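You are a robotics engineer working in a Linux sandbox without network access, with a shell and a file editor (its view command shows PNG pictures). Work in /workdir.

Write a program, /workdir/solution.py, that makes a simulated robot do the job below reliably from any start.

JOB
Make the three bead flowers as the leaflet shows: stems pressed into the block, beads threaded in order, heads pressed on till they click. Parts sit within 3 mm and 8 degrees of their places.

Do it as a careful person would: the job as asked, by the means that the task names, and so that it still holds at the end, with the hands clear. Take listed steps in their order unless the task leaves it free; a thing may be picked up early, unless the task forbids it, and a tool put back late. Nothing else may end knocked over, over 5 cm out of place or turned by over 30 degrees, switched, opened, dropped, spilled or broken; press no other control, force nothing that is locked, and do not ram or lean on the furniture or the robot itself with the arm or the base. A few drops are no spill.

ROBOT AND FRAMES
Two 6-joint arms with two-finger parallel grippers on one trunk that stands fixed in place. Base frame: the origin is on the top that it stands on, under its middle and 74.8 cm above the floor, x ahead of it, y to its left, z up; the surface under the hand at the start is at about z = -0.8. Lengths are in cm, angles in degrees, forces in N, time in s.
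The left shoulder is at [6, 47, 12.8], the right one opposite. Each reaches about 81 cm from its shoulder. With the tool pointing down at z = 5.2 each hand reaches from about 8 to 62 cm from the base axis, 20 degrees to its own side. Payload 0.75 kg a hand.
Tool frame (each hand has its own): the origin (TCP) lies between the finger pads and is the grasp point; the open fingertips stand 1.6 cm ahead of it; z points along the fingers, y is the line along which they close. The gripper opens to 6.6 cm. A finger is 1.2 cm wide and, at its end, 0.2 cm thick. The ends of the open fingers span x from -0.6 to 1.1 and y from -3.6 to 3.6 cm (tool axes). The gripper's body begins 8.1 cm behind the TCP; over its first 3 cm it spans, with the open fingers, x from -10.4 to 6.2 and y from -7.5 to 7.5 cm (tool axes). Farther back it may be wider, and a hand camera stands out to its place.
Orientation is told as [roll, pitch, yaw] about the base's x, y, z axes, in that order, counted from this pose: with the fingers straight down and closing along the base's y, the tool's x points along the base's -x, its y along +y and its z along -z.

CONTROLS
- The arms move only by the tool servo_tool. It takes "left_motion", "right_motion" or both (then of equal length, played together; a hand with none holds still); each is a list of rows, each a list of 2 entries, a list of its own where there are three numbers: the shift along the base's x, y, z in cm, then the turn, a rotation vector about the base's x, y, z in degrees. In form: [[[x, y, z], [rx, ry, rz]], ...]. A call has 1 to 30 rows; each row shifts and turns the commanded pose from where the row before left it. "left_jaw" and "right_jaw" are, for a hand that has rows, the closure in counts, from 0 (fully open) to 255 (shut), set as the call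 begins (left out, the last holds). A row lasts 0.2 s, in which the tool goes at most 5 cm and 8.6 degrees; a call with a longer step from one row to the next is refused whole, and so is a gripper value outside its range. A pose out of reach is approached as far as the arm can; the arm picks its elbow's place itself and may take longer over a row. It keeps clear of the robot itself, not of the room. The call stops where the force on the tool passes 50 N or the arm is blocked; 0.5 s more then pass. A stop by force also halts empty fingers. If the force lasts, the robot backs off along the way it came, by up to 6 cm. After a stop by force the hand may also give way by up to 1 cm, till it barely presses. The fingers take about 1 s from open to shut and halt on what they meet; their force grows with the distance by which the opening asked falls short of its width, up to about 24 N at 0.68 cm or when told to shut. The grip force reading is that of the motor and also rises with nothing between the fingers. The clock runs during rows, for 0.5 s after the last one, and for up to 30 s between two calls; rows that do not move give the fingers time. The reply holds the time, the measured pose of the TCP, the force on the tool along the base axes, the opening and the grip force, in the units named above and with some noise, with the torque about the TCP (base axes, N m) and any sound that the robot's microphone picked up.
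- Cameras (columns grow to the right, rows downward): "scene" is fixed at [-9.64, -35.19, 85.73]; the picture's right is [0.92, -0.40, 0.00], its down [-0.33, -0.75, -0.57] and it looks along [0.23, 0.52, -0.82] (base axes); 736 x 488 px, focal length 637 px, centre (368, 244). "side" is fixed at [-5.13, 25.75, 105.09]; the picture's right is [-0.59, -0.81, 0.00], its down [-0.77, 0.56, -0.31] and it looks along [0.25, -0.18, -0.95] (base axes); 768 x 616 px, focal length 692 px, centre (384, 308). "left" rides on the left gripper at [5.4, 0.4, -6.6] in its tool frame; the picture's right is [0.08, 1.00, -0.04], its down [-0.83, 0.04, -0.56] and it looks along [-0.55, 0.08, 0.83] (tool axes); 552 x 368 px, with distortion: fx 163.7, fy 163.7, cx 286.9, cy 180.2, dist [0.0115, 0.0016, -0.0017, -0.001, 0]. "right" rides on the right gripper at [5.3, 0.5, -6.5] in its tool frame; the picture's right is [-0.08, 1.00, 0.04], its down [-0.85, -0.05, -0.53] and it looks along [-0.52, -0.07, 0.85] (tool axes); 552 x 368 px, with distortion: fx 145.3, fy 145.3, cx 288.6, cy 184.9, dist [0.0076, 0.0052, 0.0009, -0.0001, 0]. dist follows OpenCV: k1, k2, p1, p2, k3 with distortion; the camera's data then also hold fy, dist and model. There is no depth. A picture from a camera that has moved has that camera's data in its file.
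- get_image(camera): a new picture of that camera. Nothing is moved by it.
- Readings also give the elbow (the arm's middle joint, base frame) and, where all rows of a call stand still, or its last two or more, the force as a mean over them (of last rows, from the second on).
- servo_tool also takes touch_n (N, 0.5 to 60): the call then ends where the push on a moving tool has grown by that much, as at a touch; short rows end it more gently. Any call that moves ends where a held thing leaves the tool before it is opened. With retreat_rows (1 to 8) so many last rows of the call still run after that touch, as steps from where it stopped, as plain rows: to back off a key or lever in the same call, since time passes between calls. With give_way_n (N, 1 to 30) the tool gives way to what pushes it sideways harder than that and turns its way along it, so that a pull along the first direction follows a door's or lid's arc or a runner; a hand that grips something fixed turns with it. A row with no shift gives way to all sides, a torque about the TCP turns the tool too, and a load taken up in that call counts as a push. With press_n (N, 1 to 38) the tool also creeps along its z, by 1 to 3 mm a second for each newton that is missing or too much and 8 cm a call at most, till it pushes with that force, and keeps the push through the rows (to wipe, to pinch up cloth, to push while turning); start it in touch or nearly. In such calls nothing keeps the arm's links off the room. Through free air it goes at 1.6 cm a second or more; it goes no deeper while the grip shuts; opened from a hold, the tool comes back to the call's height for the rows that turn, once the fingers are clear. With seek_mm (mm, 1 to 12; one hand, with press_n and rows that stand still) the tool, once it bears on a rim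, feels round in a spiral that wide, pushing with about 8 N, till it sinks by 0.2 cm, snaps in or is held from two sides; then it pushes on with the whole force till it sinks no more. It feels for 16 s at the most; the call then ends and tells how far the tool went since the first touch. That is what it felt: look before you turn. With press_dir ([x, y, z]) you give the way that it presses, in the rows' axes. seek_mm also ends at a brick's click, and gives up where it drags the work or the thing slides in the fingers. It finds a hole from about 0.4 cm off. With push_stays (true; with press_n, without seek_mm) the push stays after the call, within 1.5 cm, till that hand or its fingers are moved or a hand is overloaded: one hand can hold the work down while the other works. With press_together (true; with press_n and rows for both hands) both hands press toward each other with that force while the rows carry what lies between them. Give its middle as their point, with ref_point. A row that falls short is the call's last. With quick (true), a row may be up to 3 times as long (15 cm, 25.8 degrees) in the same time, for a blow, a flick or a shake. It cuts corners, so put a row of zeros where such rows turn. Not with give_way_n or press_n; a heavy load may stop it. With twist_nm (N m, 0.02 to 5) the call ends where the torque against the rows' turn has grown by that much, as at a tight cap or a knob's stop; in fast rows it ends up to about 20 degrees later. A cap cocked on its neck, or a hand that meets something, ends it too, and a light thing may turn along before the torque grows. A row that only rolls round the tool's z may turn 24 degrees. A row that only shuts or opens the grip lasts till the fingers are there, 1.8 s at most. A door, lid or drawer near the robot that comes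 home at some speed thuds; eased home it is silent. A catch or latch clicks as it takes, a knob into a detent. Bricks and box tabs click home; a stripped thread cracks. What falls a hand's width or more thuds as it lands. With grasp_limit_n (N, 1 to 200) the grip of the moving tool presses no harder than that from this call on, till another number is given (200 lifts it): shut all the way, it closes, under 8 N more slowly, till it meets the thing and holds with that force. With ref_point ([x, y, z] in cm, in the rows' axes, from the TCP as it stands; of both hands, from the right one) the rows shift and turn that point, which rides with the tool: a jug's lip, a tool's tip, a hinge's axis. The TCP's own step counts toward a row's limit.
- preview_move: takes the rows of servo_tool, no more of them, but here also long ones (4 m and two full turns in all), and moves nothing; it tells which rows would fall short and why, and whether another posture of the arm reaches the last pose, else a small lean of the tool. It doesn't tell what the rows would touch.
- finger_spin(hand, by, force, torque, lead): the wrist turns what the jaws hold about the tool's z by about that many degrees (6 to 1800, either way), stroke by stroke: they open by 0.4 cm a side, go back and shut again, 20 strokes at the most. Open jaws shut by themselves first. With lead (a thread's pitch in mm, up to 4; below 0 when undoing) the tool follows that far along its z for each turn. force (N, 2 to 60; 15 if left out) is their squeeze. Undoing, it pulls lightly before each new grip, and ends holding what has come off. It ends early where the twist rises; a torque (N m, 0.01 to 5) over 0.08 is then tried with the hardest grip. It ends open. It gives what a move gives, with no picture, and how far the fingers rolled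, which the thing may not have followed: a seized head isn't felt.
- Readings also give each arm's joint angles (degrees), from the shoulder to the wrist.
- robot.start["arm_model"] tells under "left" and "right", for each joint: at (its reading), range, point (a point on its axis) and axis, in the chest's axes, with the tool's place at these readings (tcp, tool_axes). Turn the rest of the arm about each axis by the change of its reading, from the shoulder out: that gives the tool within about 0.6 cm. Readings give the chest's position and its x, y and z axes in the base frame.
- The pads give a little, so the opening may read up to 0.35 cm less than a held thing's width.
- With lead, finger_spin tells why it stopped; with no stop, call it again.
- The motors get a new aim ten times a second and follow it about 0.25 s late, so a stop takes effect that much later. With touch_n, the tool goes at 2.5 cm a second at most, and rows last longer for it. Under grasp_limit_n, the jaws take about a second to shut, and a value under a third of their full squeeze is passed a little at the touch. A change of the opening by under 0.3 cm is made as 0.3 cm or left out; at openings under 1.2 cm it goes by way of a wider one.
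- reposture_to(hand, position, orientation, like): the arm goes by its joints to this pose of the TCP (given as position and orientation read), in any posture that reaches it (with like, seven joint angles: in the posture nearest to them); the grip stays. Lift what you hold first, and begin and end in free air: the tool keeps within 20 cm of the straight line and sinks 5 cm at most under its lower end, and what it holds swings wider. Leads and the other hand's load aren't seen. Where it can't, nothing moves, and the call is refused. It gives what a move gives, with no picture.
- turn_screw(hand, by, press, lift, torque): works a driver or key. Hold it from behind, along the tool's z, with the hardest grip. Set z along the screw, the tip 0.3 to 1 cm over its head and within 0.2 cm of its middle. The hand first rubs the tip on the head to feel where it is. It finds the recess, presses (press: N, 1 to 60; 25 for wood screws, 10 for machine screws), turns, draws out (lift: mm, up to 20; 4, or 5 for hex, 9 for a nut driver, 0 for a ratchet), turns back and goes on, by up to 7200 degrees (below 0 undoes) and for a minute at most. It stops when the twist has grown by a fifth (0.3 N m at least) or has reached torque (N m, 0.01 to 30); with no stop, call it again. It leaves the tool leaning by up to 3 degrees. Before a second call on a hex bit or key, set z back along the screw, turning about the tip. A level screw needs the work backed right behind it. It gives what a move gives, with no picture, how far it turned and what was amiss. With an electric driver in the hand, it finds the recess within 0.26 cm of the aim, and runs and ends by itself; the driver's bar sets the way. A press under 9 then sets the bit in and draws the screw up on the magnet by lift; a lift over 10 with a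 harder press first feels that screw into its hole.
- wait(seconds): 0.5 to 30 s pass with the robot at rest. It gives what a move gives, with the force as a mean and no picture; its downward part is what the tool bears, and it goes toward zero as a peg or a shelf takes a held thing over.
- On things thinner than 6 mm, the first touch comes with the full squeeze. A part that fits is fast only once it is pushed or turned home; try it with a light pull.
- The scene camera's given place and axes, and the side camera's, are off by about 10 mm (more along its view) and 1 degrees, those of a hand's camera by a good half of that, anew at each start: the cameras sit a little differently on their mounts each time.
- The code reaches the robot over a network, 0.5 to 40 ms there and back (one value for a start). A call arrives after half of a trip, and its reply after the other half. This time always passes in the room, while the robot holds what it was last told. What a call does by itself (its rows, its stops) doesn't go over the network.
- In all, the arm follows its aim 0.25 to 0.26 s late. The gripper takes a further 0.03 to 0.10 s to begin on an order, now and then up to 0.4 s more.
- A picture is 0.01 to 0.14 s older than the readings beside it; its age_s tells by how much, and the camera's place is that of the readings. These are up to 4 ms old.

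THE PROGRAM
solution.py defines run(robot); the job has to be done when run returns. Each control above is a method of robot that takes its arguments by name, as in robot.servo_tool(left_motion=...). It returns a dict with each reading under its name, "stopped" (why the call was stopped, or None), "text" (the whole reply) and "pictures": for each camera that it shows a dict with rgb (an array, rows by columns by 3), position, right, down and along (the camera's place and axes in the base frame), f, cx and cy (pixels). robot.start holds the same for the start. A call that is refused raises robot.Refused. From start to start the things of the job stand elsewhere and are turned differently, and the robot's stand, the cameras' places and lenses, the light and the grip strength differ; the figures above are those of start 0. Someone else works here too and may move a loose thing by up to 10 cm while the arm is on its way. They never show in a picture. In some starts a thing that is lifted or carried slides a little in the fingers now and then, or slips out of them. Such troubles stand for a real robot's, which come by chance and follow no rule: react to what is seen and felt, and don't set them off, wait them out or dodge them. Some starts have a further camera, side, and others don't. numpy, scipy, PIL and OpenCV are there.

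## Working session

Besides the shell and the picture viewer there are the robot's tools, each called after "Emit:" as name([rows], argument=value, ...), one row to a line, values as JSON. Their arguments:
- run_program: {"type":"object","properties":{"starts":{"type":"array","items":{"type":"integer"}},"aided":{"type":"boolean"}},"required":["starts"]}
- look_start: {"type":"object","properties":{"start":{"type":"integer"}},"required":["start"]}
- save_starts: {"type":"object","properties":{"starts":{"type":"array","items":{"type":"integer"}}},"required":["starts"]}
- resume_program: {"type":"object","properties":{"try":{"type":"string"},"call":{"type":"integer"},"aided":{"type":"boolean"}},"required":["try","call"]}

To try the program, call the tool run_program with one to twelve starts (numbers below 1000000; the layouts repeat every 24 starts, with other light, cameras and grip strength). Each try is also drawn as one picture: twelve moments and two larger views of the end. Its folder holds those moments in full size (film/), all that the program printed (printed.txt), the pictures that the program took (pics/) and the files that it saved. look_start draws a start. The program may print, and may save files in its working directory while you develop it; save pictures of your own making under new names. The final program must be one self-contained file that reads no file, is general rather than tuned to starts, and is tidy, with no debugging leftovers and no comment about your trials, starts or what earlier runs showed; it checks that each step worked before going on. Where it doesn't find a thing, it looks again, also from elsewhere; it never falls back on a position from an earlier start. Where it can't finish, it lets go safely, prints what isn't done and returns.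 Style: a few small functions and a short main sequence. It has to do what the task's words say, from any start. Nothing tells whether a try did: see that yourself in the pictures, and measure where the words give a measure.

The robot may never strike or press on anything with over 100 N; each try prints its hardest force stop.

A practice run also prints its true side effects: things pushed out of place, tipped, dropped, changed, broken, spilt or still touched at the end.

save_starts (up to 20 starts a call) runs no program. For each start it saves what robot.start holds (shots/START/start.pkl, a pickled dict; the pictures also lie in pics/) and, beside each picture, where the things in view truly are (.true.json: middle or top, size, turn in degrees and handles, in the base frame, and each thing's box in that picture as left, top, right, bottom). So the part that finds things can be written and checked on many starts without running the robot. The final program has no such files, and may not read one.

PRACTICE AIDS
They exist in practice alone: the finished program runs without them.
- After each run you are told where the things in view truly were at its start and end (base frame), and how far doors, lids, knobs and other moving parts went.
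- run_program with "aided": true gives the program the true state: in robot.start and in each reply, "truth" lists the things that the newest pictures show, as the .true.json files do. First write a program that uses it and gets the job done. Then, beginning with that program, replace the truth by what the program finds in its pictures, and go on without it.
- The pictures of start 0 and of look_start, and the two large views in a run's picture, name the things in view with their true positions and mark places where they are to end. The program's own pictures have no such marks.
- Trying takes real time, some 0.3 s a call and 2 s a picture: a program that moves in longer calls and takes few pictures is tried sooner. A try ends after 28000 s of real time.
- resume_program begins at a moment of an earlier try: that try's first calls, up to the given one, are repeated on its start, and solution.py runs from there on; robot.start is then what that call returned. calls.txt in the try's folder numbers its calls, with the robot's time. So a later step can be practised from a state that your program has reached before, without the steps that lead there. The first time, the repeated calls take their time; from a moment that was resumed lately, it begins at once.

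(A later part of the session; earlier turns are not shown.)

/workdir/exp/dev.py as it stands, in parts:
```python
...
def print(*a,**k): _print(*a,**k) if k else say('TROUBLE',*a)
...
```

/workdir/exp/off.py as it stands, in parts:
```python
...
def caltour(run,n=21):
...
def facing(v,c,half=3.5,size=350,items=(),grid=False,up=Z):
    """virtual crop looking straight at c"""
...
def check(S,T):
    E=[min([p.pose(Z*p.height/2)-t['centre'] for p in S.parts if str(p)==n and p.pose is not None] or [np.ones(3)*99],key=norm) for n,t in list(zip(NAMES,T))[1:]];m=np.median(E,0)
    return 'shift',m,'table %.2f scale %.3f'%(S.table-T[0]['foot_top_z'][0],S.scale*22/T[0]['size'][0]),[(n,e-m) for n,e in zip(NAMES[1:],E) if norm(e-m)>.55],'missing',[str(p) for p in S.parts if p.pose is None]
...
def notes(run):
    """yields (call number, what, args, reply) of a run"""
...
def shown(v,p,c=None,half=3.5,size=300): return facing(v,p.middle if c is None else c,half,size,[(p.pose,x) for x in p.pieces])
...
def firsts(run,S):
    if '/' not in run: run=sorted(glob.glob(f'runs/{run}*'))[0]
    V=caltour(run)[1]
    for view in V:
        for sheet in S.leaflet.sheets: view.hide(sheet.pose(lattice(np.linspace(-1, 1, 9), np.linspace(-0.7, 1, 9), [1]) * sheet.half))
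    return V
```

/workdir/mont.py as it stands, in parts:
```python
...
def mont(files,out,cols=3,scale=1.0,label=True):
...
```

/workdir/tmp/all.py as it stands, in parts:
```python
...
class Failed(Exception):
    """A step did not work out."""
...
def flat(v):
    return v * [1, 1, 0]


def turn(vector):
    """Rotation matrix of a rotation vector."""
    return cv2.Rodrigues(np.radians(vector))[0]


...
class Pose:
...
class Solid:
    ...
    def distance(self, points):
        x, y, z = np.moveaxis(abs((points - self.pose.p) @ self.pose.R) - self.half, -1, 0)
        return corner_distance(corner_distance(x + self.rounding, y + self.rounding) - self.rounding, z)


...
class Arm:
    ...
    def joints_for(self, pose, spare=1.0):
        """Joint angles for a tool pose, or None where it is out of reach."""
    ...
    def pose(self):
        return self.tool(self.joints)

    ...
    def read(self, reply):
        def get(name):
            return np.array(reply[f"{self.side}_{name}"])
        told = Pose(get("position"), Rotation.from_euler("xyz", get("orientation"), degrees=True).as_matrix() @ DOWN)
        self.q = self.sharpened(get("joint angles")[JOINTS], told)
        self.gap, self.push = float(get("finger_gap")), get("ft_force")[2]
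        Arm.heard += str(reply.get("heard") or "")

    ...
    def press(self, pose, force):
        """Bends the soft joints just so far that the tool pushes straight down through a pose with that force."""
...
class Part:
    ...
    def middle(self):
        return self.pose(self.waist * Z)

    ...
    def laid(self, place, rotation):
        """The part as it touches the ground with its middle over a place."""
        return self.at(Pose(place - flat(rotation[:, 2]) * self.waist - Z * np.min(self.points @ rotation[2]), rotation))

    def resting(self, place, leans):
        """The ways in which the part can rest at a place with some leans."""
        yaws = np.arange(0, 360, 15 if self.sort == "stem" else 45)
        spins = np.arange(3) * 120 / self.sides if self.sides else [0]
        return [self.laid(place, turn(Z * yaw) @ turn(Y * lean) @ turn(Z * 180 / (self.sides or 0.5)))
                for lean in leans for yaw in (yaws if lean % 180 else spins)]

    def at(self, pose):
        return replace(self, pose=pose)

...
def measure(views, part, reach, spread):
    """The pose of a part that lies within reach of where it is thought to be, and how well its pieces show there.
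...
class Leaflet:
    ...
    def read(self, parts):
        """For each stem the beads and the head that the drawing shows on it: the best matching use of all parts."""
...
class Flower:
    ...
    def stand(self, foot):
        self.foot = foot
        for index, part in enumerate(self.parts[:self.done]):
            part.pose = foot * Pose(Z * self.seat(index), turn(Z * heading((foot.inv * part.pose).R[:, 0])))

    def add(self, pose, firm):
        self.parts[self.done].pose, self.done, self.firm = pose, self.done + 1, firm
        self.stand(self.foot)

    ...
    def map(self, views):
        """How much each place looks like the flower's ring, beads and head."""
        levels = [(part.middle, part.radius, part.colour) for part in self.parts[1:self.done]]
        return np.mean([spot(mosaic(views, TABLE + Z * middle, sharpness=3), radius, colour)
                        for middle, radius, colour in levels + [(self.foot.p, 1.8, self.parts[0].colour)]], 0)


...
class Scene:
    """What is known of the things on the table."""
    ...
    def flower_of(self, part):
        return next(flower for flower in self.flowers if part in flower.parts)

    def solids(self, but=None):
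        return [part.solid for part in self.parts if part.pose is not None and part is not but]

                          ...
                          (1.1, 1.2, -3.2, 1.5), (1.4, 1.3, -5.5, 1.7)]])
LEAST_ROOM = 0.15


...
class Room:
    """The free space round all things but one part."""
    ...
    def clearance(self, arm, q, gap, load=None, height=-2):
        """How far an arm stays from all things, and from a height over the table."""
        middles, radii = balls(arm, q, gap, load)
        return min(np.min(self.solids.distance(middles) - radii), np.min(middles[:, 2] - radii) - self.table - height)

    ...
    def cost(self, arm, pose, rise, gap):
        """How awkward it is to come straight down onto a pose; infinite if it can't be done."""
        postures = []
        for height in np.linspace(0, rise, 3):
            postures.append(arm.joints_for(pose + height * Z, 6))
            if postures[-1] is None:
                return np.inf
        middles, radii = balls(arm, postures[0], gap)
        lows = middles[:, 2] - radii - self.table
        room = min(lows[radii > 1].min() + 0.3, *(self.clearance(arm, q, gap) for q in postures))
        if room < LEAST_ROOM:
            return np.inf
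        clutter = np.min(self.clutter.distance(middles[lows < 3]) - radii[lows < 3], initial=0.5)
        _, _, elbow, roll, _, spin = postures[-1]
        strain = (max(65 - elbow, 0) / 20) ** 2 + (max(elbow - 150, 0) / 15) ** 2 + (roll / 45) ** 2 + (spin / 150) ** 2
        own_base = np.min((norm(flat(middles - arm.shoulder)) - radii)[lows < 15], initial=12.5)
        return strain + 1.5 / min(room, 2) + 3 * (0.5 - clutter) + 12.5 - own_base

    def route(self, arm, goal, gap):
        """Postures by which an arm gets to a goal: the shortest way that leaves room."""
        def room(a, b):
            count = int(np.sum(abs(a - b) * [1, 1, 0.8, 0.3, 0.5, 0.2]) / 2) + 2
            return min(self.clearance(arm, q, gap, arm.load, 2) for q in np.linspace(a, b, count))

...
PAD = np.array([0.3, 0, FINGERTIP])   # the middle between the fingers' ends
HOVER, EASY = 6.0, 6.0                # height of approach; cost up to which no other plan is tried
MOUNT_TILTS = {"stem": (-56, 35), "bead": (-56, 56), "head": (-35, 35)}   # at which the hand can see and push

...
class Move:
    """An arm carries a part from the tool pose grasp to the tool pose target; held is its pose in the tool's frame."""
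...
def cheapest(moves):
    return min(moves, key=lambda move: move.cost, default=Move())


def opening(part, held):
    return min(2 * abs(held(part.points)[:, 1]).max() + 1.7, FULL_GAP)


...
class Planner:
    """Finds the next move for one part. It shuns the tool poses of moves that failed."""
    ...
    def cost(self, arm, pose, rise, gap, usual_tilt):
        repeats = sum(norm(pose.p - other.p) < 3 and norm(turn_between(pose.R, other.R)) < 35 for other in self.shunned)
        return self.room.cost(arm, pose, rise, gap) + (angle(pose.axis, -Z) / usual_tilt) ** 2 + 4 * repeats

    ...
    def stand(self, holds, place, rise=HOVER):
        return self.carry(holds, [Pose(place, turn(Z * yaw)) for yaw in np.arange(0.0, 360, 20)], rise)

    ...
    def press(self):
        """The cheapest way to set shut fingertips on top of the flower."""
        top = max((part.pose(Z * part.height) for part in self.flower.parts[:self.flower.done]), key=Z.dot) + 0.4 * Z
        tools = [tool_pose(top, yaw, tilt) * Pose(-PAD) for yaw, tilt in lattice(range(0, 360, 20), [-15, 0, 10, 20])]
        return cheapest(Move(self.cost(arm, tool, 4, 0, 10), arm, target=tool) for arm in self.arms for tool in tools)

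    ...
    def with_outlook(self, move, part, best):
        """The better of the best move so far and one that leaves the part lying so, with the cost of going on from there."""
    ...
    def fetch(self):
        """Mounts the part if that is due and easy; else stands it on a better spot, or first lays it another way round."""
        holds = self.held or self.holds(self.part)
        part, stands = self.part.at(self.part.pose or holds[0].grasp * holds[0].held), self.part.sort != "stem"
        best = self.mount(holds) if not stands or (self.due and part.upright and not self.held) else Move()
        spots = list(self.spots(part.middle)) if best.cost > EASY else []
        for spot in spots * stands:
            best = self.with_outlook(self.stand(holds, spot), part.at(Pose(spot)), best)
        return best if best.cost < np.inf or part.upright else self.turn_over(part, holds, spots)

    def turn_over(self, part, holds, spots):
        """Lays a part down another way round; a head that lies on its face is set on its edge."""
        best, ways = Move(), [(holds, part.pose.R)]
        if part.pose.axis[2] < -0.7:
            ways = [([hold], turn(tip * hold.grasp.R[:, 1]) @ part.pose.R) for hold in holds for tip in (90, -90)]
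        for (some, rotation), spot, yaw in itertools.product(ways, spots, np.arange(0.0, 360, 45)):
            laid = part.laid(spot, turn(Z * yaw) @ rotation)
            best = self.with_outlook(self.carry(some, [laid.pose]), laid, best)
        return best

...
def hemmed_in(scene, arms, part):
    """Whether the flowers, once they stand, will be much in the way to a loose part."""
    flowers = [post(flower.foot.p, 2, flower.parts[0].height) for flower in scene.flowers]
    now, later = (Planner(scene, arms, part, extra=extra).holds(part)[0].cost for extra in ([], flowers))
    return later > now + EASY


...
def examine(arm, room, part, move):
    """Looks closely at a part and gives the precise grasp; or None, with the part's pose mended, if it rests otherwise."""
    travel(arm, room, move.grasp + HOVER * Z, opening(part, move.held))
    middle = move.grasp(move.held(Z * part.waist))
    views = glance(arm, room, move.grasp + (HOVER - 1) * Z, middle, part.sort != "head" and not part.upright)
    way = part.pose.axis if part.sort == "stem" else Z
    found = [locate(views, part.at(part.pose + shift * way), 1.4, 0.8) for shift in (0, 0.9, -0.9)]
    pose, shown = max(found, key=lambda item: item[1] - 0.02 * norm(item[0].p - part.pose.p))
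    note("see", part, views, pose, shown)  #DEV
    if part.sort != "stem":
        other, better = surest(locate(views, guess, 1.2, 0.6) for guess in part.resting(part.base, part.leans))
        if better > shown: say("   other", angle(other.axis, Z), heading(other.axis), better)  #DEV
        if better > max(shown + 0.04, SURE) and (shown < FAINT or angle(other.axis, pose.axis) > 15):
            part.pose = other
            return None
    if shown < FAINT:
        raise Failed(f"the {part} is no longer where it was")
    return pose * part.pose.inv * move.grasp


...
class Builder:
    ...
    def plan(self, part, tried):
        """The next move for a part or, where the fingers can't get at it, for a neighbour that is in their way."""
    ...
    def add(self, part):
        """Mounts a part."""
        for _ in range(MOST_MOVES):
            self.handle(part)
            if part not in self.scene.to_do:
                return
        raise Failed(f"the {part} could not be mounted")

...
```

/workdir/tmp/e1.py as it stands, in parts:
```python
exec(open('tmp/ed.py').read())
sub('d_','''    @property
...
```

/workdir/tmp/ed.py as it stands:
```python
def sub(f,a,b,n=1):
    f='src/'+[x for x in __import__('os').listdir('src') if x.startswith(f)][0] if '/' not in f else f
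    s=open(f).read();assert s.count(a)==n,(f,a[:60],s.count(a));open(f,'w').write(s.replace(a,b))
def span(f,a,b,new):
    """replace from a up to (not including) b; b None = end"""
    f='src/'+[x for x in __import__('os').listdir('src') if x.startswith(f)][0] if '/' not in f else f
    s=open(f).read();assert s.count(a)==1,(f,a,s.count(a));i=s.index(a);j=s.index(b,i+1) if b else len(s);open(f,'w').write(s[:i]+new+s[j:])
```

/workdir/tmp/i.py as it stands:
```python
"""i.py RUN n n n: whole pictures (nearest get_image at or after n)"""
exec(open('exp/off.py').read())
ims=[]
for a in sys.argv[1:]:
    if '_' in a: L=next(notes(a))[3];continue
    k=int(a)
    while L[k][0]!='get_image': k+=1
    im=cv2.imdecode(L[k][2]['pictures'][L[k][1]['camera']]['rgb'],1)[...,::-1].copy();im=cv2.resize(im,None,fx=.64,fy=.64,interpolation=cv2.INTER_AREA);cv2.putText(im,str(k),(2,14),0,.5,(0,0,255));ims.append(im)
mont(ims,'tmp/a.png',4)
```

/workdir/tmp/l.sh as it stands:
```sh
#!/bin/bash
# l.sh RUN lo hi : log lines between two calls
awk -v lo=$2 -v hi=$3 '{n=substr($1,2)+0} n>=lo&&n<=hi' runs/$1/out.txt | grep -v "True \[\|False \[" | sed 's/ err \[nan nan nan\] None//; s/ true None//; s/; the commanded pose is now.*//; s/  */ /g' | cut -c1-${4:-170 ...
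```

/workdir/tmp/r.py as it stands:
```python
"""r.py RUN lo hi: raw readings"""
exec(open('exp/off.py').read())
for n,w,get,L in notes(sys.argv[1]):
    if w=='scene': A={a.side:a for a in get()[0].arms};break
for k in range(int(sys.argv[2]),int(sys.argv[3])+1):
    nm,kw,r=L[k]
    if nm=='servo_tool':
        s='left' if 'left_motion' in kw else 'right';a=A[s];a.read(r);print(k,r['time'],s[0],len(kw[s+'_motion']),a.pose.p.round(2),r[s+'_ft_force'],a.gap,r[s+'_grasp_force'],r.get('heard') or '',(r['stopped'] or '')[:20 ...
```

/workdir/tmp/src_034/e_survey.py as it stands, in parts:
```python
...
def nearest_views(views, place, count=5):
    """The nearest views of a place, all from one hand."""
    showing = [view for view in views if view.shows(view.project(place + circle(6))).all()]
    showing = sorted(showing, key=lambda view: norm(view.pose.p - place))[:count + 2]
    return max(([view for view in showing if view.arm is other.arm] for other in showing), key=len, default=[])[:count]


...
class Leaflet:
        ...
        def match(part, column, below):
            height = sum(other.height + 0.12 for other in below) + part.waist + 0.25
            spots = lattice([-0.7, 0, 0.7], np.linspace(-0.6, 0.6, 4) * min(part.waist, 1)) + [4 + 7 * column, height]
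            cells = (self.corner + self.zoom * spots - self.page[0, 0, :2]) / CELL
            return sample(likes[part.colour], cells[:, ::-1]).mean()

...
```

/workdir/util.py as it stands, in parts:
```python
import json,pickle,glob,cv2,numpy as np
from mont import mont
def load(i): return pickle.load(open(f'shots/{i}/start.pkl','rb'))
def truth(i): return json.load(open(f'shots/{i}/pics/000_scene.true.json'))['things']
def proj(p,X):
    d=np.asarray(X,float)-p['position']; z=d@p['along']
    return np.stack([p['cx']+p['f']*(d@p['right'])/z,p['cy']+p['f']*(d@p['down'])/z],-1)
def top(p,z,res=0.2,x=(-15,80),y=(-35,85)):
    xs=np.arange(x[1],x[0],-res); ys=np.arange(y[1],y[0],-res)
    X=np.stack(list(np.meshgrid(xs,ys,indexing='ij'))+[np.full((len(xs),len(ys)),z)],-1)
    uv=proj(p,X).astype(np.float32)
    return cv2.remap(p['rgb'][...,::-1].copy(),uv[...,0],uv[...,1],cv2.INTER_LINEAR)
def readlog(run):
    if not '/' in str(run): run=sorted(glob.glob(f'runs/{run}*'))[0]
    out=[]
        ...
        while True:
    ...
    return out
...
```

View /workdir/tmp/a.png

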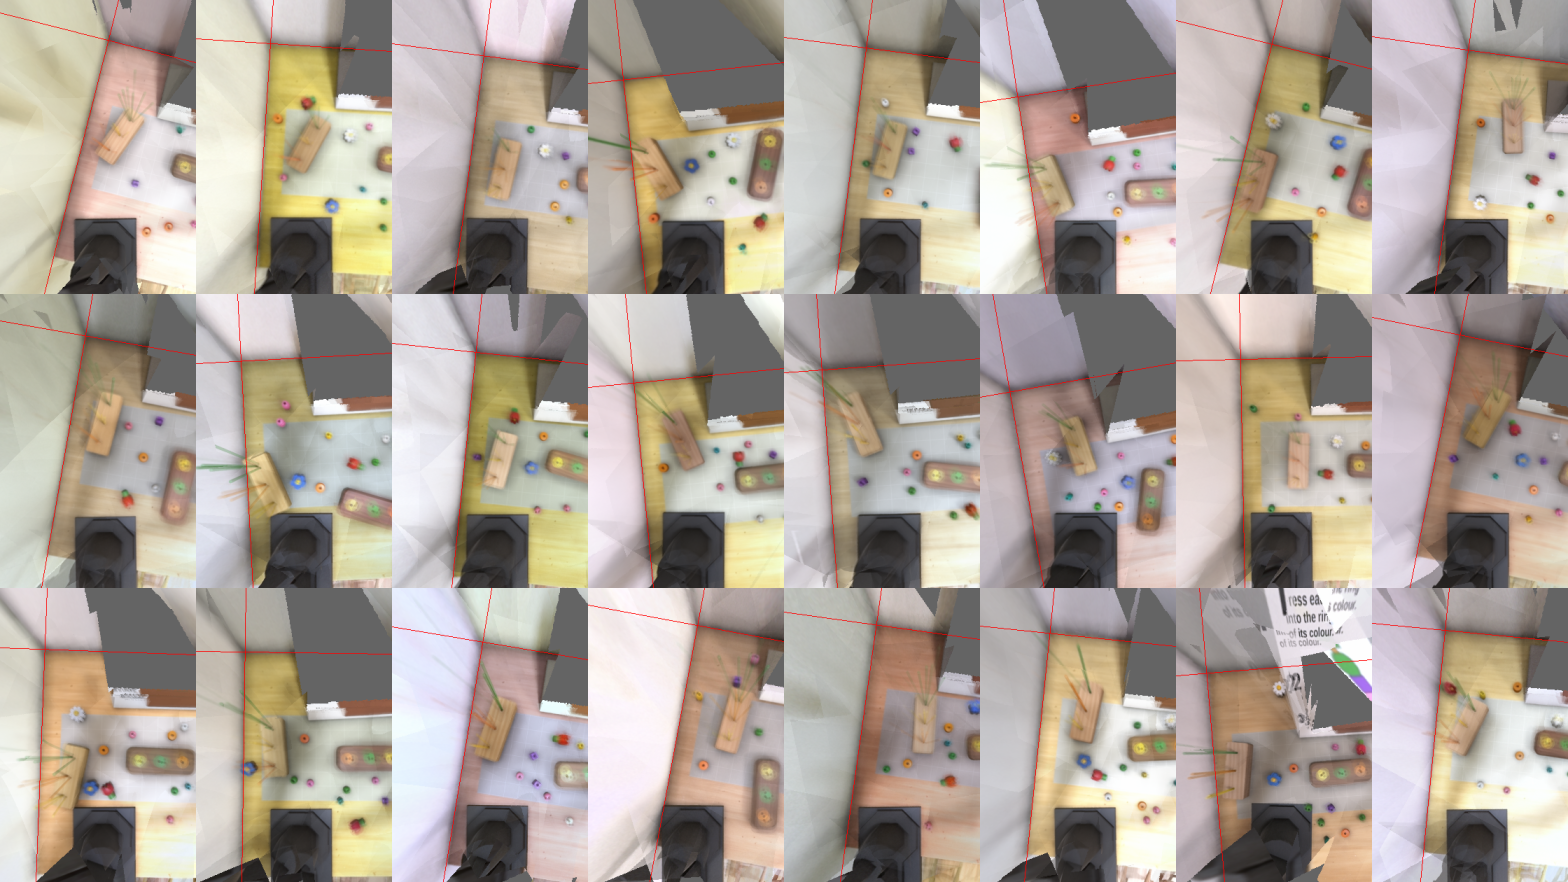

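```bash
cd /workdir && export OMP_NUM_THREADS=1 OPENBLAS_NUM_THREADS=1; python - <<'E'
exec(open('tmp/ed.py').read())
sub('g_','LEAST_ROOM = 0.15\n','LEAST_ROOM = -0.4   # the balls are that much larger than what they cover\n')
sub('g_','return strain + 1.5 / min(room, 2) + 3 * (0.5 - clutter) + 12.5 - own_base','return strain + 1.5 / np.clip(room, 0.05, 2) + 60 * max(-room, 0) + 3 * (0.5 - clutter) + 12.5 - own_base')
sub('g_','''HOVER, EASY = 6.0, 6.0                # height of approach; cost up to which no other plan is tried
''','''HOVER = 6.0                           # height from which a part is approached
EASY, HARD = 6.0, 25.0                # costs above which one detour, and a second one, are considered
''')
span('g_','''        for spot in spots * stands:''','''    def turn_over(''','''        moves = [self.stand(holds, spot) for spot in spots if stands]
        direct = cheapest([best, *moves]).cost
        detour = self.turn_over(part, holds, spots) if direct > HARD and not part.upright else Move()
        for move, spot in zip(moves, spots):
            best = self.with_outlook(move, part.at(Pose(spot)), best)
        return detour if detour.cost < direct else best

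''')
sub('h_','''    """Looks closely at a part and gives the precise grasp; or None, with the part's pose mended, if it rests otherwise."""''','''    """Looks closely at a part and mends its pose. Gives the precise grasp, or None if a new plan is needed."""''')
sub('h_','''    return pose * part.pose.inv * move.grasp
''','''    grasp, part.pose = pose * part.pose.inv * move.grasp, pose
    return grasp if room.cost(arm, grasp, HOVER, opening(part, move.held)) < move.cost + HARD else None
''')
E
cat > tmp/plan3.py <<'E'
"""plan3.py seed0 seed1 step: plan-only test; seeds < 24 are the layouts as they are, others shuffled"""
exec(open('exp/off.py').read())
say=note=lambda *a:None
def layout(seed):
    A,S=pickle.load(open('tmp/lay_%d.pkl'%(seed%24),'rb'));rng=np.random.default_rng(seed)
    P=[p for p in S.loose if p.sort!='stem'];pl=[flat(p.middle)+Z*S.table for p in P]
    for tries in range(3000*(seed>=24)):
        for p,i in zip(P,rng.permutation(len(P))): p.pose=p.laid(pl[i]+flat(rng.uniform(-1,1,3)),turn(Z*rng.uniform(0,360))@turn(Y*p.leans[0])).pose
        if all(s.distance(p.pose(p.points)).min()>m for p in P for s,m in [(x,.8) for x in S.solids(p)+S.stands]+[(x,0) for x in S.walls+S.leaflet.sheets]): break
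    return A,S
def sim(seed):
    A,S=layout(seed);t=time.time();out=[];B=object.__new__(Builder);B.scene,B.arms=S,A
    for a in A: a.goal=a.joints
    def step(part):
        p,m=B.plan(part,[]);a=m.arm;gap=opening(p,m.held);room=Room(S,A,p);f=S.flower_of(p)
        r1=room.route(a,a.joints_for(m.grasp+HOVER*Z),gap);a.goal=r1[-1];a.load=p.at(m.held)
        try: r2=room.route(a,a.joints_for(m.target+(f.depth+4 if m.mounts else HOVER)*Z),gap);a.goal=r2[-1]
        finally: a.load=None
        p.pose=m.target*m.held
        if m.mounts: f.add(p.pose,True)
        c=min(room.clearance(a,a.joints_for(x),gap) for x in(m.grasp,m.target))
        if m.mounts and p.sort!='bead':
            pc=Planner(S,A,p).press().cost if S.to_do else 0
            if pc>15: out.append('PRESS %s %.0f'%(p,pc))
        return '%s%s%.0f'%('' if p is part else 'nb-',a.side[0],m.cost)+('(%.2f)'%c if c<.15 else '')
    for p in [p for p in S.loose if p.sort!='stem']+[None]+S.to_do:
        if p is None: out.append('|');continue
        o=[];at=p.middle[:2].round().tolist()
        try:
            if '|' not in out:
                if hemmed_in(S,A,p): o=['early',step(p)]
            else:
                while p in S.to_do:
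                    o.append(step(p))
                    if len(o)>6: raise Failed('loop')
        except Failed as e:
            o.append('FAIL '+str(e)[:12])
            if '|' in out: S.flower_of(p).add(p.pose,True)
        o=' '.join(o)
        if '(' in o or 'FAIL' in o or o.count(' ')>1: out.append(p.colour[:3]+p.sort[0]+str(at)+' '+o)
    print(seed,seed%24,'%.0fs'%(time.time()-t),'; '.join(o for o in out if o!='|'),flush=True)
if __name__=='__main__' and len(sys.argv)>3:
    for seed in range(*map(int,sys.argv[1:4])): sim(seed)
E
cat > tmp/q.py <<'E'
exec(open('exp/off.py').read())
say=lambda *a:None
for run in sys.argv[1:]:
    run='runs/'+run;A,V,T,P=caltour(run);S=Scene(V,P);S.first_views=None;print(run,check(S,T))
    for a in A: a.robot=None
    pickle.dump((A,S),open('tmp/lay_%d.pkl'%(int(run.split('start')[1])%24),'wb'))
E
(python tmp/q.py 031_start118 030_start90 030_start92; python tmp/plan3.py 0 24 2) & (python tmp/q.py 030_start91 030_start93; python tmp/plan3.py 1 24 2); wait
```

```text
runs/030_start91 ('shift', array([ 0.29, -0.11,  0.28]), 'table 0.14 scale 1.000', [], 'missing', [])
runs/030_start93 ('shift', array([-0.18,  0.32,  0.25]), 'table 0.42 scale 1.001', [], 'missing', [])
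1 1 17s 
3 3 14s 
runs/031_start118 ('shift', array([ 0.88, -0.1 , -0.15]), 'table -0.18 scale 1.001', [('teal bead', array([98.12, 99.1 , 99.15])), ('green stem', array([ 0.46, -0.54, -0.07]))], 'missing', ['teal bead'])
runs/030_start90 ('shift', array([ 0.13, -0.24,  0.1 ]), 'table 0.10 scale 1.001', [('orange bead', array([-0.46,  0.39,  0.07]))], 'missing', [])
runs/030_start92 ('shift', array([ 0.43, -0.25, -0.15]), 'table -0.22 scale 1.003', [], 'missing', [])
5 5 13s 
7 7 13s 
0 0 21s redh[23.0, 13.0] l12 l11 l2
9 9 13s 
2 2 19s redh[42.0, -6.0] r12 r11 l2
11 11 13s purb[53.0, -1.0] r39(0.00)
4 4 14s 
13 13 14s 
6 6 18s 
15 15 13s 
8 8 21s redh[21.0, 39.0] l12 l11 l2
17 17 21s redh[11.0, 27.0] l10 l10 l2
10 10 14s 
19 19 14s 
21 21 12s 
12 12 19s redh[18.0, 18.0] l11 l11 l2
23 23 13s 
14 14 15s 
16 16 13s 
18 18 13s 
20 20 13s Traceback (most recent call last):
  File "/workdir/tmp/plan3.py", line 43, in <module>
    for seed in range(*map(int,sys.argv[1:4])): sim(seed)
                                                ~~~^^^^^^
  File "/workdir/tmp/plan3.py", line 12, in sim
    A,S=layout(seed);t=time.time();out=[];B=object.__new__(Builder);B.scene,B.arms=S,A
        ~~~~~~^^^^^^
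  File "/workdir/tmp/plan3.py", line 6, in layout
    P=[p for p in S.loose if p.sort!='stem'];pl=[flat(p.middle)+Z*S.table for p in P]
                                                      ^^^^^^^^
  File "tmp/all.py", line 619, in middle
    return self.pose(self.waist * Z)
           ~~~~~~~~~^^^^^^^^^^^^^^^^
TypeError: 'NoneType' object is not callable
```

```bash
cd /workdir && export OMP_NUM_THREADS=1 OPENBLAS_NUM_THREADS=1; cat > tmp/q.py <<'E'
exec(open('exp/off.py').read())
A,S=pickle.load(open('tmp/lay_22.pkl','rb'));p=next(p for p in S.parts if p.pose is None);c=np.array(truth(22)[9]['centre'])+[.88,-.1,0];print(c);p.pose=Pose(flat(c)+Z*S.table);pickle.dump((A,S),open('tmp/lay_22.pkl','wb'))
E
python tmp/q.py; python tmp/plan3.py 22 23 1; (python tmp/plan3.py 24 168 2 > tmp/p3a.txt 2>&1 &) ; (python tmp/plan3.py 25 168 2 > tmp/p3b.txt 2>&1 &); python tmp/i.py 034_start131 499 501 503 505; python tmp/r.py 034_start131 497 512; sh tmp/l.sh 034_start131 497 540
```

```text
[ 5.48 30.7   1.3 ]
22 22 17s 
497 518.9 r 12 [52.59 -1.06  7.44] [-5.4, -5.8, 0.0] 3.71 0.0  
498 519.8 r 2 [56.72 -2.75  6.25] [-7.8, -7.1, -0.3] 3.71 0.0  
500 521.0 r 1 [54.71 -3.65  5.63] [6.9, 5.7, -1.1] 3.71 0.1  
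502 522.4 r 2 [52.58 -1.12  6.14] [-5.2, -7.0, -0.1] 3.71 0.2  
504 524.4 r 2 [53.54 -1.24  2.55] [0.2, 1.3, 1.4] 3.71 0.0  
505 525.1 r 1 [53.49 -1.1   1.97] [0.4, 0.3, 0.8] 3.71 0.1  
506 525.8 r 1 [53.49 -1.16  1.64] [1.3, 1.7, 2.3] 3.71 0.0  
507 526.7 r 1 [53.44 -1.01  1.17] [-0.9, 0.4, 1.9] 3.71 0.1  
508 527.4 r 1 [53.38 -1.    1.09] [-5.3, -5.3, 4.8] 3.68 0.0  
509 528.9 r 3 [53.95 -1.53  1.06] [-3.1, -4.7, 5.4] 1.89 32.4  
510 530.7 r 6 [53.58 -1.73  5.53] [-0.6, -0.5, -3.6] 1.89 33.0  
511 531.8 r 2 [53.81 -1.75 13.78] [-0.7, -1.5, -2.1] 1.89 33.1  
512 533.8 r 7 [29.62 12.8  18.51] [1.0, 3.9, -0.7] 1.89 33.0  
[503 522s] see 3 moved [ 0.47 0.1 -0.51] lean 0.08 cert 0.69
[509 529s] grip miss [0.33 0.68 0.16] gap 1.89 2.01 push 5.40
[518 538s] hold 3 mid [-0.15 -0.13 0.05] turn [1.4 0.9 2.6] cert 0.55
[518 538s] column [ 0.27 0.27 -0.6 ] lean [0.8 0.2] share 0.84 [1. 0. 0.4 0.9 0.9]
[524 542s] OVER (0, 0) col [0.1 0.01] miss [-0.01 -0.01 0.39]
[531 548s] probe 0.01/2 -0.23/1 -0.47/1 -0.89/0 -1.25/-0 -1.47/2 -1.63/2
[532 548s] in [ 0.1 -0.03 0.2 ] push 1.40 gap 1.89
[540 555s] sits 3 moved [0.01 0.04 0.03] lean 0.82 cert 0.82
[540 555s] MOVE green bead left mount 1.71 [26.49 -0.78 1.41] 0 -> [30.48 13.4 12.26] 0
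```

View /workdir/tmp/a.png

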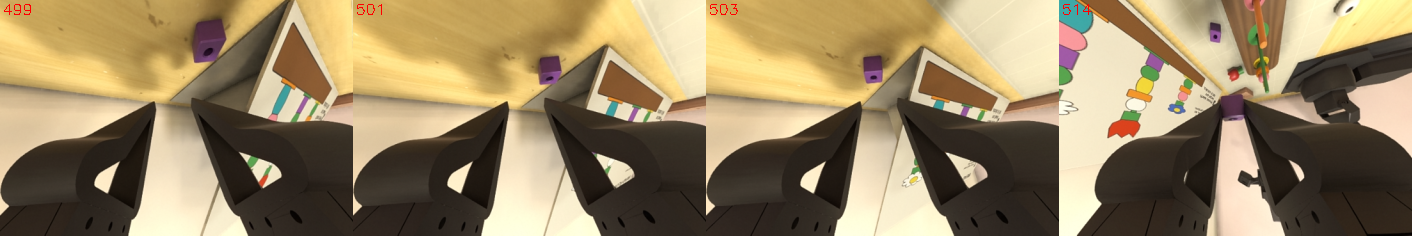

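```bash
cd /workdir && export OMP_NUM_THREADS=1 OPENBLAS_NUM_THREADS=1; cat > tmp/m.py <<'E'
"""m.py RUNGLOB: certainty margins by part"""
import re,glob,sys,collections,numpy as np
R=collections.defaultdict(list)
for d in sorted(glob.glob('runs/'+sys.argv[1]+'_*')):
    first=True;best={};cur=None
    for l in open(d+'/out.txt'):
        if 'SCENE' in l and first:
            first=False
            for k,v in best.items(): R[k,'survey'].append(v[1]);R[k,'score'].append(v[0])
        m=re.search(r'\]\s+(\w+ (?:bead|head|stem)) \[.*\] (\S+) (\S+) (\S+)$',l)
        if m and first: s=float(m[3]);best[m[1]]=max(best.get(m[1],(0,0)),(s**3*float(m[4]),s))
        m=re.search(r'MOVE (\w+ \w+)',l)
        if m: cur=m[1]
        m=re.search(r'(see|hold|sits) .* cert (\S+)',l)
        if m: R[cur,m[1]].append(float(m[2]))
for p in sorted({k[0] for k in R}): print(p.ljust(12),' '.join('%s %s/%.2f'%(w,','.join(('%.2f'%x).lstrip('0') for x in sorted(R[p,w])[:3]),np.median(R[p,w])) for w in('survey','score','see','hold','sits') if R[p,w]))
E
python tmp/m.py '03[34]'; cat > tmp/q.py <<'E'
exec(open('exp/off.py').read())
for run in sorted(glob.glob('runs/033_*')+glob.glob('runs/028_*')):
    L=next(notes(run))[3];T=next(x[2]['truth'] for x in L[::-1] if len(x[2].get('truth') or [])>11)
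    print(run,[(t['name'][:4],t['tilt']) for t in T if t['centre'][2]>2.8])
E
python tmp/q.py
```

```text
blue head    survey .74,.76,.78/0.89 score .32,.42,.49/0.86 see .51,.59,.61/0.91 hold .67,.72,.85/0.93 sits .86,.93,.94/0.94
green bead   survey .83,.86,.87/0.88 score 1.27,1.36,1.43/1.78 see .04,.05,.05/0.81 hold .49,.54,.60/0.74 sits .73,.77,.77/0.84
green stem   survey .75,.79,.79/0.84 score .39,.41,.46/0.54 see .67,.78,.82/0.85 hold .80,.81,.88/0.92 sits .74,.79,.79/0.81
orange bead  survey .84,.85,.85/0.88 score .95,.99,1.04/1.61 see .61,.65,.66/0.72 hold .50,.54,.59/0.70 sits .80,.84,.85/0.89
orange stem  survey .75,.82,.83/0.85 score .22,.25,.37/0.49 see .80,.80,.80/0.82 hold .87,.91,.92/0.95 sits .71,.71,.72/0.77
pink bead    survey .81,.81,.83/0.88 score 1.14,1.39,1.49/1.73 see .08,.63,.68/0.73 hold .63,.63,.64/0.74 sits .75,.77,.77/0.83
purple bead  survey .85,.86,.87/0.88 score 1.31,1.63,1.65/1.70 see .07,.58,.61/0.73 hold .47,.48,.53/0.69 sits .60,.65,.67/0.75
red head     survey .72,.73,.74/0.83 score .30,.52,.53/0.73 see .39,.59,.62/0.74 hold .29,.35,.44/0.58 sits .53,.60,.66/0.63
teal bead    survey .77,.78,.79/0.85 score 1.19,1.21,1.33/1.62 see .57,.63,.63/0.73 hold .53,.65,.65/0.72 sits .65,.68,.69/0.71
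white bead   survey .56,.61,.71/0.77 score .29,.39,.55/0.70 see .60,.63,.66/0.70 hold .62,.63,.66/0.73 sits .76,.80,.86/0.93
white head   survey .48,.63,.81/0.85 score .15,.16,.35/0.56 see .15,.35,.43/0.89 hold .44,.53,.58/0.89 sits .78,.82,.83/0.82
yellow bead  survey .66,.70,.74/0.80 score .50,.54,.91/1.22 see .65,.66,.66/0.71 hold .53,.57,.57/0.68 sits .82,.82,.83/0.85
yellow stem  survey .76,.76,.79/0.84 score .26,.31,.33/0.47 see .74,.76,.76/0.78 hold .58,.58,.59/0.88 sits .65,.71,.71/0.73
runs/028_start75 [('roun', 0), ('disc', 0), ('roun', 0), ('cube', 0), ('roun', 0), ('barr', 0), ('disc', 0), ('roun', 0), ('barr', 0), ('roun', 0), ('cube', 0), ('roun', 0), ('shor', 0), ('forg', 0), ('long', 0)]
runs/028_start81 [('roun', 0), ('disc', 0), ('roun', 0), ('cube', 0), ('roun', 0), ('barr', 0), ('disc', 0), ('roun', 0), ('barr', 0), ('roun', 0), ('cube', 0), ('roun', 0), ('shor', 0), ('forg', 0), ('long', 0)]
runs/033_start120 [('roun', 0), ('disc', 0), ('roun', 0), ('cube', 0), ('barr', 0), ('roun', 0), ('roun', 180), ('shor', 0), ('forg', 0)]
runs/033_start121 [('roun', 0), ('disc', 0), ('roun', 0), ('cube', 0), ('barr', 0), ('roun', 0), ('barr', 0), ('cube', 0), ('roun', 0), ('long', 0)]
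runs/033_start122 [('roun', 0), ('roun', 0), ('cube', 0), ('roun', 180), ('disc', 0), ('barr', 0), ('roun', 0), ('shor', 0)]
runs/033_start123 [('disc', 0), ('roun', 0), ('cube', 0), ('roun', 180), ('barr', 180), ('roun', 0), ('barr', 0), ('cube', 0), ('roun', 0), ('long', 0)]
runs/033_start124 [('long', 0)]
runs/033_start125 [('roun', 0), ('disc', 0), ('cube', 0), ('barr', 0), ('roun', 0), ('barr', 0), ('roun', 0), ('cube', 0), ('roun', 0), ('long', 0)]
```

```bash
cd /workdir && export OMP_NUM_THREADS=1 OPENBLAS_NUM_THREADS=1; grep -A3 "MOVE white head" runs/03[34]_*/out.txt | grep "see" | sed 's/out.txt-//; s/moved.*lean//; s/err.*//' | awk '$NF<0.75'; grep "^\[52 .*white head" runs/03[34]_*/out.txt | awk '$(NF-1)>0.4 && $(NF-1)<0.8'; sh tmp/l.sh 033_start125 1060 1290 | grep -v "press\|probe"
```

```text
runs/033_start121/[990 1192s]    see 3  178.74 cert 0.71 
runs/033_start122/[1327 1704s]    see 3  0.02 cert 0.43 
runs/033_start123/[1263 1474s]    see 3  0.01 cert 0.35 
runs/033_start125/[1138 1347s]    see 3  178.70 cert 0.59 
runs/033_start125/[1164 1381s]    see 3  91.69 cert 0.15 
runs/033_start124/out.txt:[52 62s]    white head [ 20.22 -23.09  -0.08] 0.01 0.46 0.86
runs/033_start125/out.txt:[52 59s]    white head [27.26 -3.36 -0.68] 0.01 0.48 1.49
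runs/033_start125/out.txt:[52 59s]    white head [ 21.85 -22.33  -1.09] 0.02 0.46 0.74
runs/033_start125/out.txt:[52 59s]    white head [ 21.45 -29.15  -1.12] 0.02 0.45 0.37
runs/033_start125/out.txt:[52 59s]    white head [40.9   4.08 -0.13] 49.08 0.45 1.04
runs/033_start125/out.txt:[52 59s]    white head [39.71 29.14  2.2 ] 179.71 0.43 1.01
runs/033_start125/out.txt:[52 59s]    white head [18.38 48.41  0.89] 56.41 0.44 0.91
runs/033_start125/out.txt:[52 59s]    white head [ -8.56 -29.4    0.54] 49.50 0.54 0.90
runs/034_start127/out.txt:[52 61s]    white head [ 28.84 -17.13  -0.93] 0.00 0.44 1.00
runs/034_start128/out.txt:[52 60s]    white head [26.1  11.61 -0.3 ] 0.00 0.42 1.01
runs/034_start131/out.txt:[52 61s]    white head [35.99 -1.67 -0.74] 0.01 0.63 0.59
[1064 1228s] sits 3 moved [ 0.02 0.06 -0.04] lean 0.12 cert 0.93 err [-0.51 0.02 -0.12] 0
[1064 1228s] MOVE white head left mount 1.98 [27.27 -3.45 2.3 ] 10 -> [26.89 13.9 14.91] 10
[1071 1235s] see 3 moved [ 0.01 -0.04 -0.09] lean 0.04 cert 0.82
[1077 1245s] grip miss [-0.05 0.06 -0.18] gap 4.40 4.61 push 3.60
[1079 1248s] DROP white head [27.88 5.98 16. ]
[1080 1249s] !! ['heard: thud']
[1081 1250s] TROUBLE Trouble with the white head: slipped
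[1131 1311s] block 0.73
[1131 1311s] white head [ 21.87 -22.36 -1.17] 0.03 0.48 0.31
[1131 1311s] white head [ 21.44 -29.17 -0.89] 0.01 0.41 0.16
[1131 1311s] white head [ 5.31 -27.86 0.73] 48.63 0.34 0.83
[1131 1311s] white head [17.06 -0.28 2.24] 179.21 0.67 0.80
[1131 1311s] white head [ -2.39 -29.01 1.18] 49.20 0.38 0.73
[1131 1311s] white head [ -9.06 -29.03 0.79] 48.71 0.43 0.49
[1131 1311s] SCENE scale 1.03 table -0.61 missing [] lying ['yellow stem', 'red head', 'white head'] [0, 6, 5]
[1131 1311s] MOVE white head right shift 27.10 [18.06 -0.42 1.11] -40 -> [23.74 0.09 2.76] 50
[1138 1347s] see 3 moved [-0.24 -0.04 0.13] lean 178.70 cert 0.59
[1138 1347s] other 178.88 -126.55 0.61
[1144 1358s] grip miss [-0.04 0.08 -0.2 ] gap 4.51 4.60 push 3.70
[1149 1364s] hold 1 mid [-0.05 -0.2 0.18] turn [ 1. -0.2 0.5] cert 0.58
[1154 1369s] put [-0.01 -0.05 -0.23] push 2.00 gap 4.51 ([27.0, 21.3, 1.1], -88.0, 0)
[1156 1371s] MOVE white head right shift 15.18 [25.26 -0.17 2.16] -40 -> [11.41 -5.76 2.05] 51
[1164 1381s] see 3 moved [-1.67 0.66 1.56] lean 91.69 cert 0.15
[1164 1381s] TROUBLE Trouble with the white head: the white head is no longer where it was
[1215 1447s] block 0.72
[1215 1447s] white head [21. 0.55 -0.61] 0.03 0.61 1.22
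[1215 1447s] SCENE scale 1.03 table -0.61 missing [] lying ['yellow stem', 'red head'] [0, 6, 5]
[1215 1447s] MOVE white head left mount 1.50 [21.07 0.26 2.13] 0 -> [27.01 13.81 14.88] 0
[1223 1464s] see 3 moved [-0.04 0.03 0.03] lean 0.04 cert 0.90
[1229 1474s] grip miss [-0.04 0.08 0.04] gap 4.51 4.60 push 1.40
[1238 1482s] hold 3 mid [ 0.02 -0.05 -0.02] turn [-0.2 0.4 -0. ] cert 0.82
[1238 1482s] column [ 0.01 -0.12 -0.06] lean [0.5 0.3] share 0.63 [0.8 0. 0.3 0.9 0.4]
[1244 1487s] OVER (0, 0) col [ 0.01 -0.01] miss [-0.01 0.06 0.34]
[1251 1493s] in [-0.02 -0.01 0.19] push -2.20 gap 4.51 ([27.0, 21.3, 1.1], -88.0, 0)
[1253 1496s] MOVE white head left shift 0.76 PRESS -> [26.99 13.65 16.91] 0
[1260 1501s] sits 3 moved [-0.06 0.09 0.21] lean 0.63 cert 0.78
[1273 1513s] !! ['heard: snap']
[1275 1515s] MOVE red head left shift 12.35 [35.79 38.03 1.99] 0 -> [34.88 45.27 1.94] 0
[1283 1526s] see 3 moved [-0.04 -0. -0.02] lean 81.26 cert 0.81
[1283 1526s] other 79.76 158.85 0.82
[1289 1532s] grip miss [-0. -0.01 0.01] gap 3.29 3.42 push 2.70
```

```bash
cd /workdir && export OMP_NUM_THREADS=1 OPENBLAS_NUM_THREADS=1; cat > tmp/q.py <<'E'
exec(open('exp/off.py').read())
ims=[]
for run,pls in(('033_start125',[(27.26,-3.36),(21.85,-22.33)]),('034_start131',[(36,-1.67)]),('034_start127',[(28.84,-17.13)])):
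    S=next(notes(run))[2]()[0].scene;V=firsts(run,S);p=next(p for p in S.parts if str(p)=='white head')
    for pl in pls:
        pl=np.r_[pl,S.table];pose,sh=match(V,p.resting(pl,(0,)));W=nearest_views(V,pose(Z*2.7));c=measure(W,p.at(pose),.3,[.1]*5)[1];print(run,pose.p,sh,(c[0]/(c[1]+1)).round(1),c[1])
        ims+=[shown(v,p.at(pose),None,3.5,220) for v in W]+[facing(W[0],pose(Z*2),3.5,220)]
mont(ims,'tmp/a.png',6)
E
python tmp/q.py; sed -n '/^def nearest_views/,/^def leaflet_plane/p' src/e_survey.py
```

```text
033_start125 [27.22 -3.31 -0.56] 0.48214713309328716 [0.  0.5 0.8 0.9 0.7 0.5 0.2 0.1 0.1 0.2 0.4 0.6 0. ] [ 3. 18. 19. 26. 26. 25. 26. 26. 27. 24. 28. 64.  0.]
033_start125 [ 21.85 -22.34  -1.01] 0.4675501272048159 [0.  0.  0.1 0.  0.1 0.  0.  0.1 0.  0.1 0.  0.9 0. ] [ 0. 34. 35. 38. 38. 37. 38. 37. 35. 37. 33. 97.  0.]
034_start131 [35.99 -1.7  -0.67] 0.6392682968051842 [0.  0.4 0.5 0.6 0.6 0.5 0.5 0.7 0.5 0.4 0.5 0.8 0. ] [ 0. 27. 28. 27. 29. 28. 28. 28. 27. 28. 26. 64.  0.]
034_start127 [ 28.86 -17.52  -2.19] 0.4330136789370784 [0.  0.2 0.2 0.2 0.1 0.2 0.6 0.6 0.1 0.2 0.1 0.7 0. ] [ 3. 26. 28. 27. 26. 25. 27. 26. 27. 29. 29. 56.  0.]
def nearest_views(views, place, count=5):
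    """The nearest views of a place, all from one hand."""
    showing = [view for view in views if view.shows(view.project(place + circle(6))).all()]
    showing = sorted(showing, key=lambda view: norm(view.pose.p - place))[:count + 2]
    return max(([view for view in showing if view.arm is other.arm] for other in showing), key=len, default=[])[:count]


# ---------------------------------------------------------------- the leaflet

def leaflet_plane(points):
```

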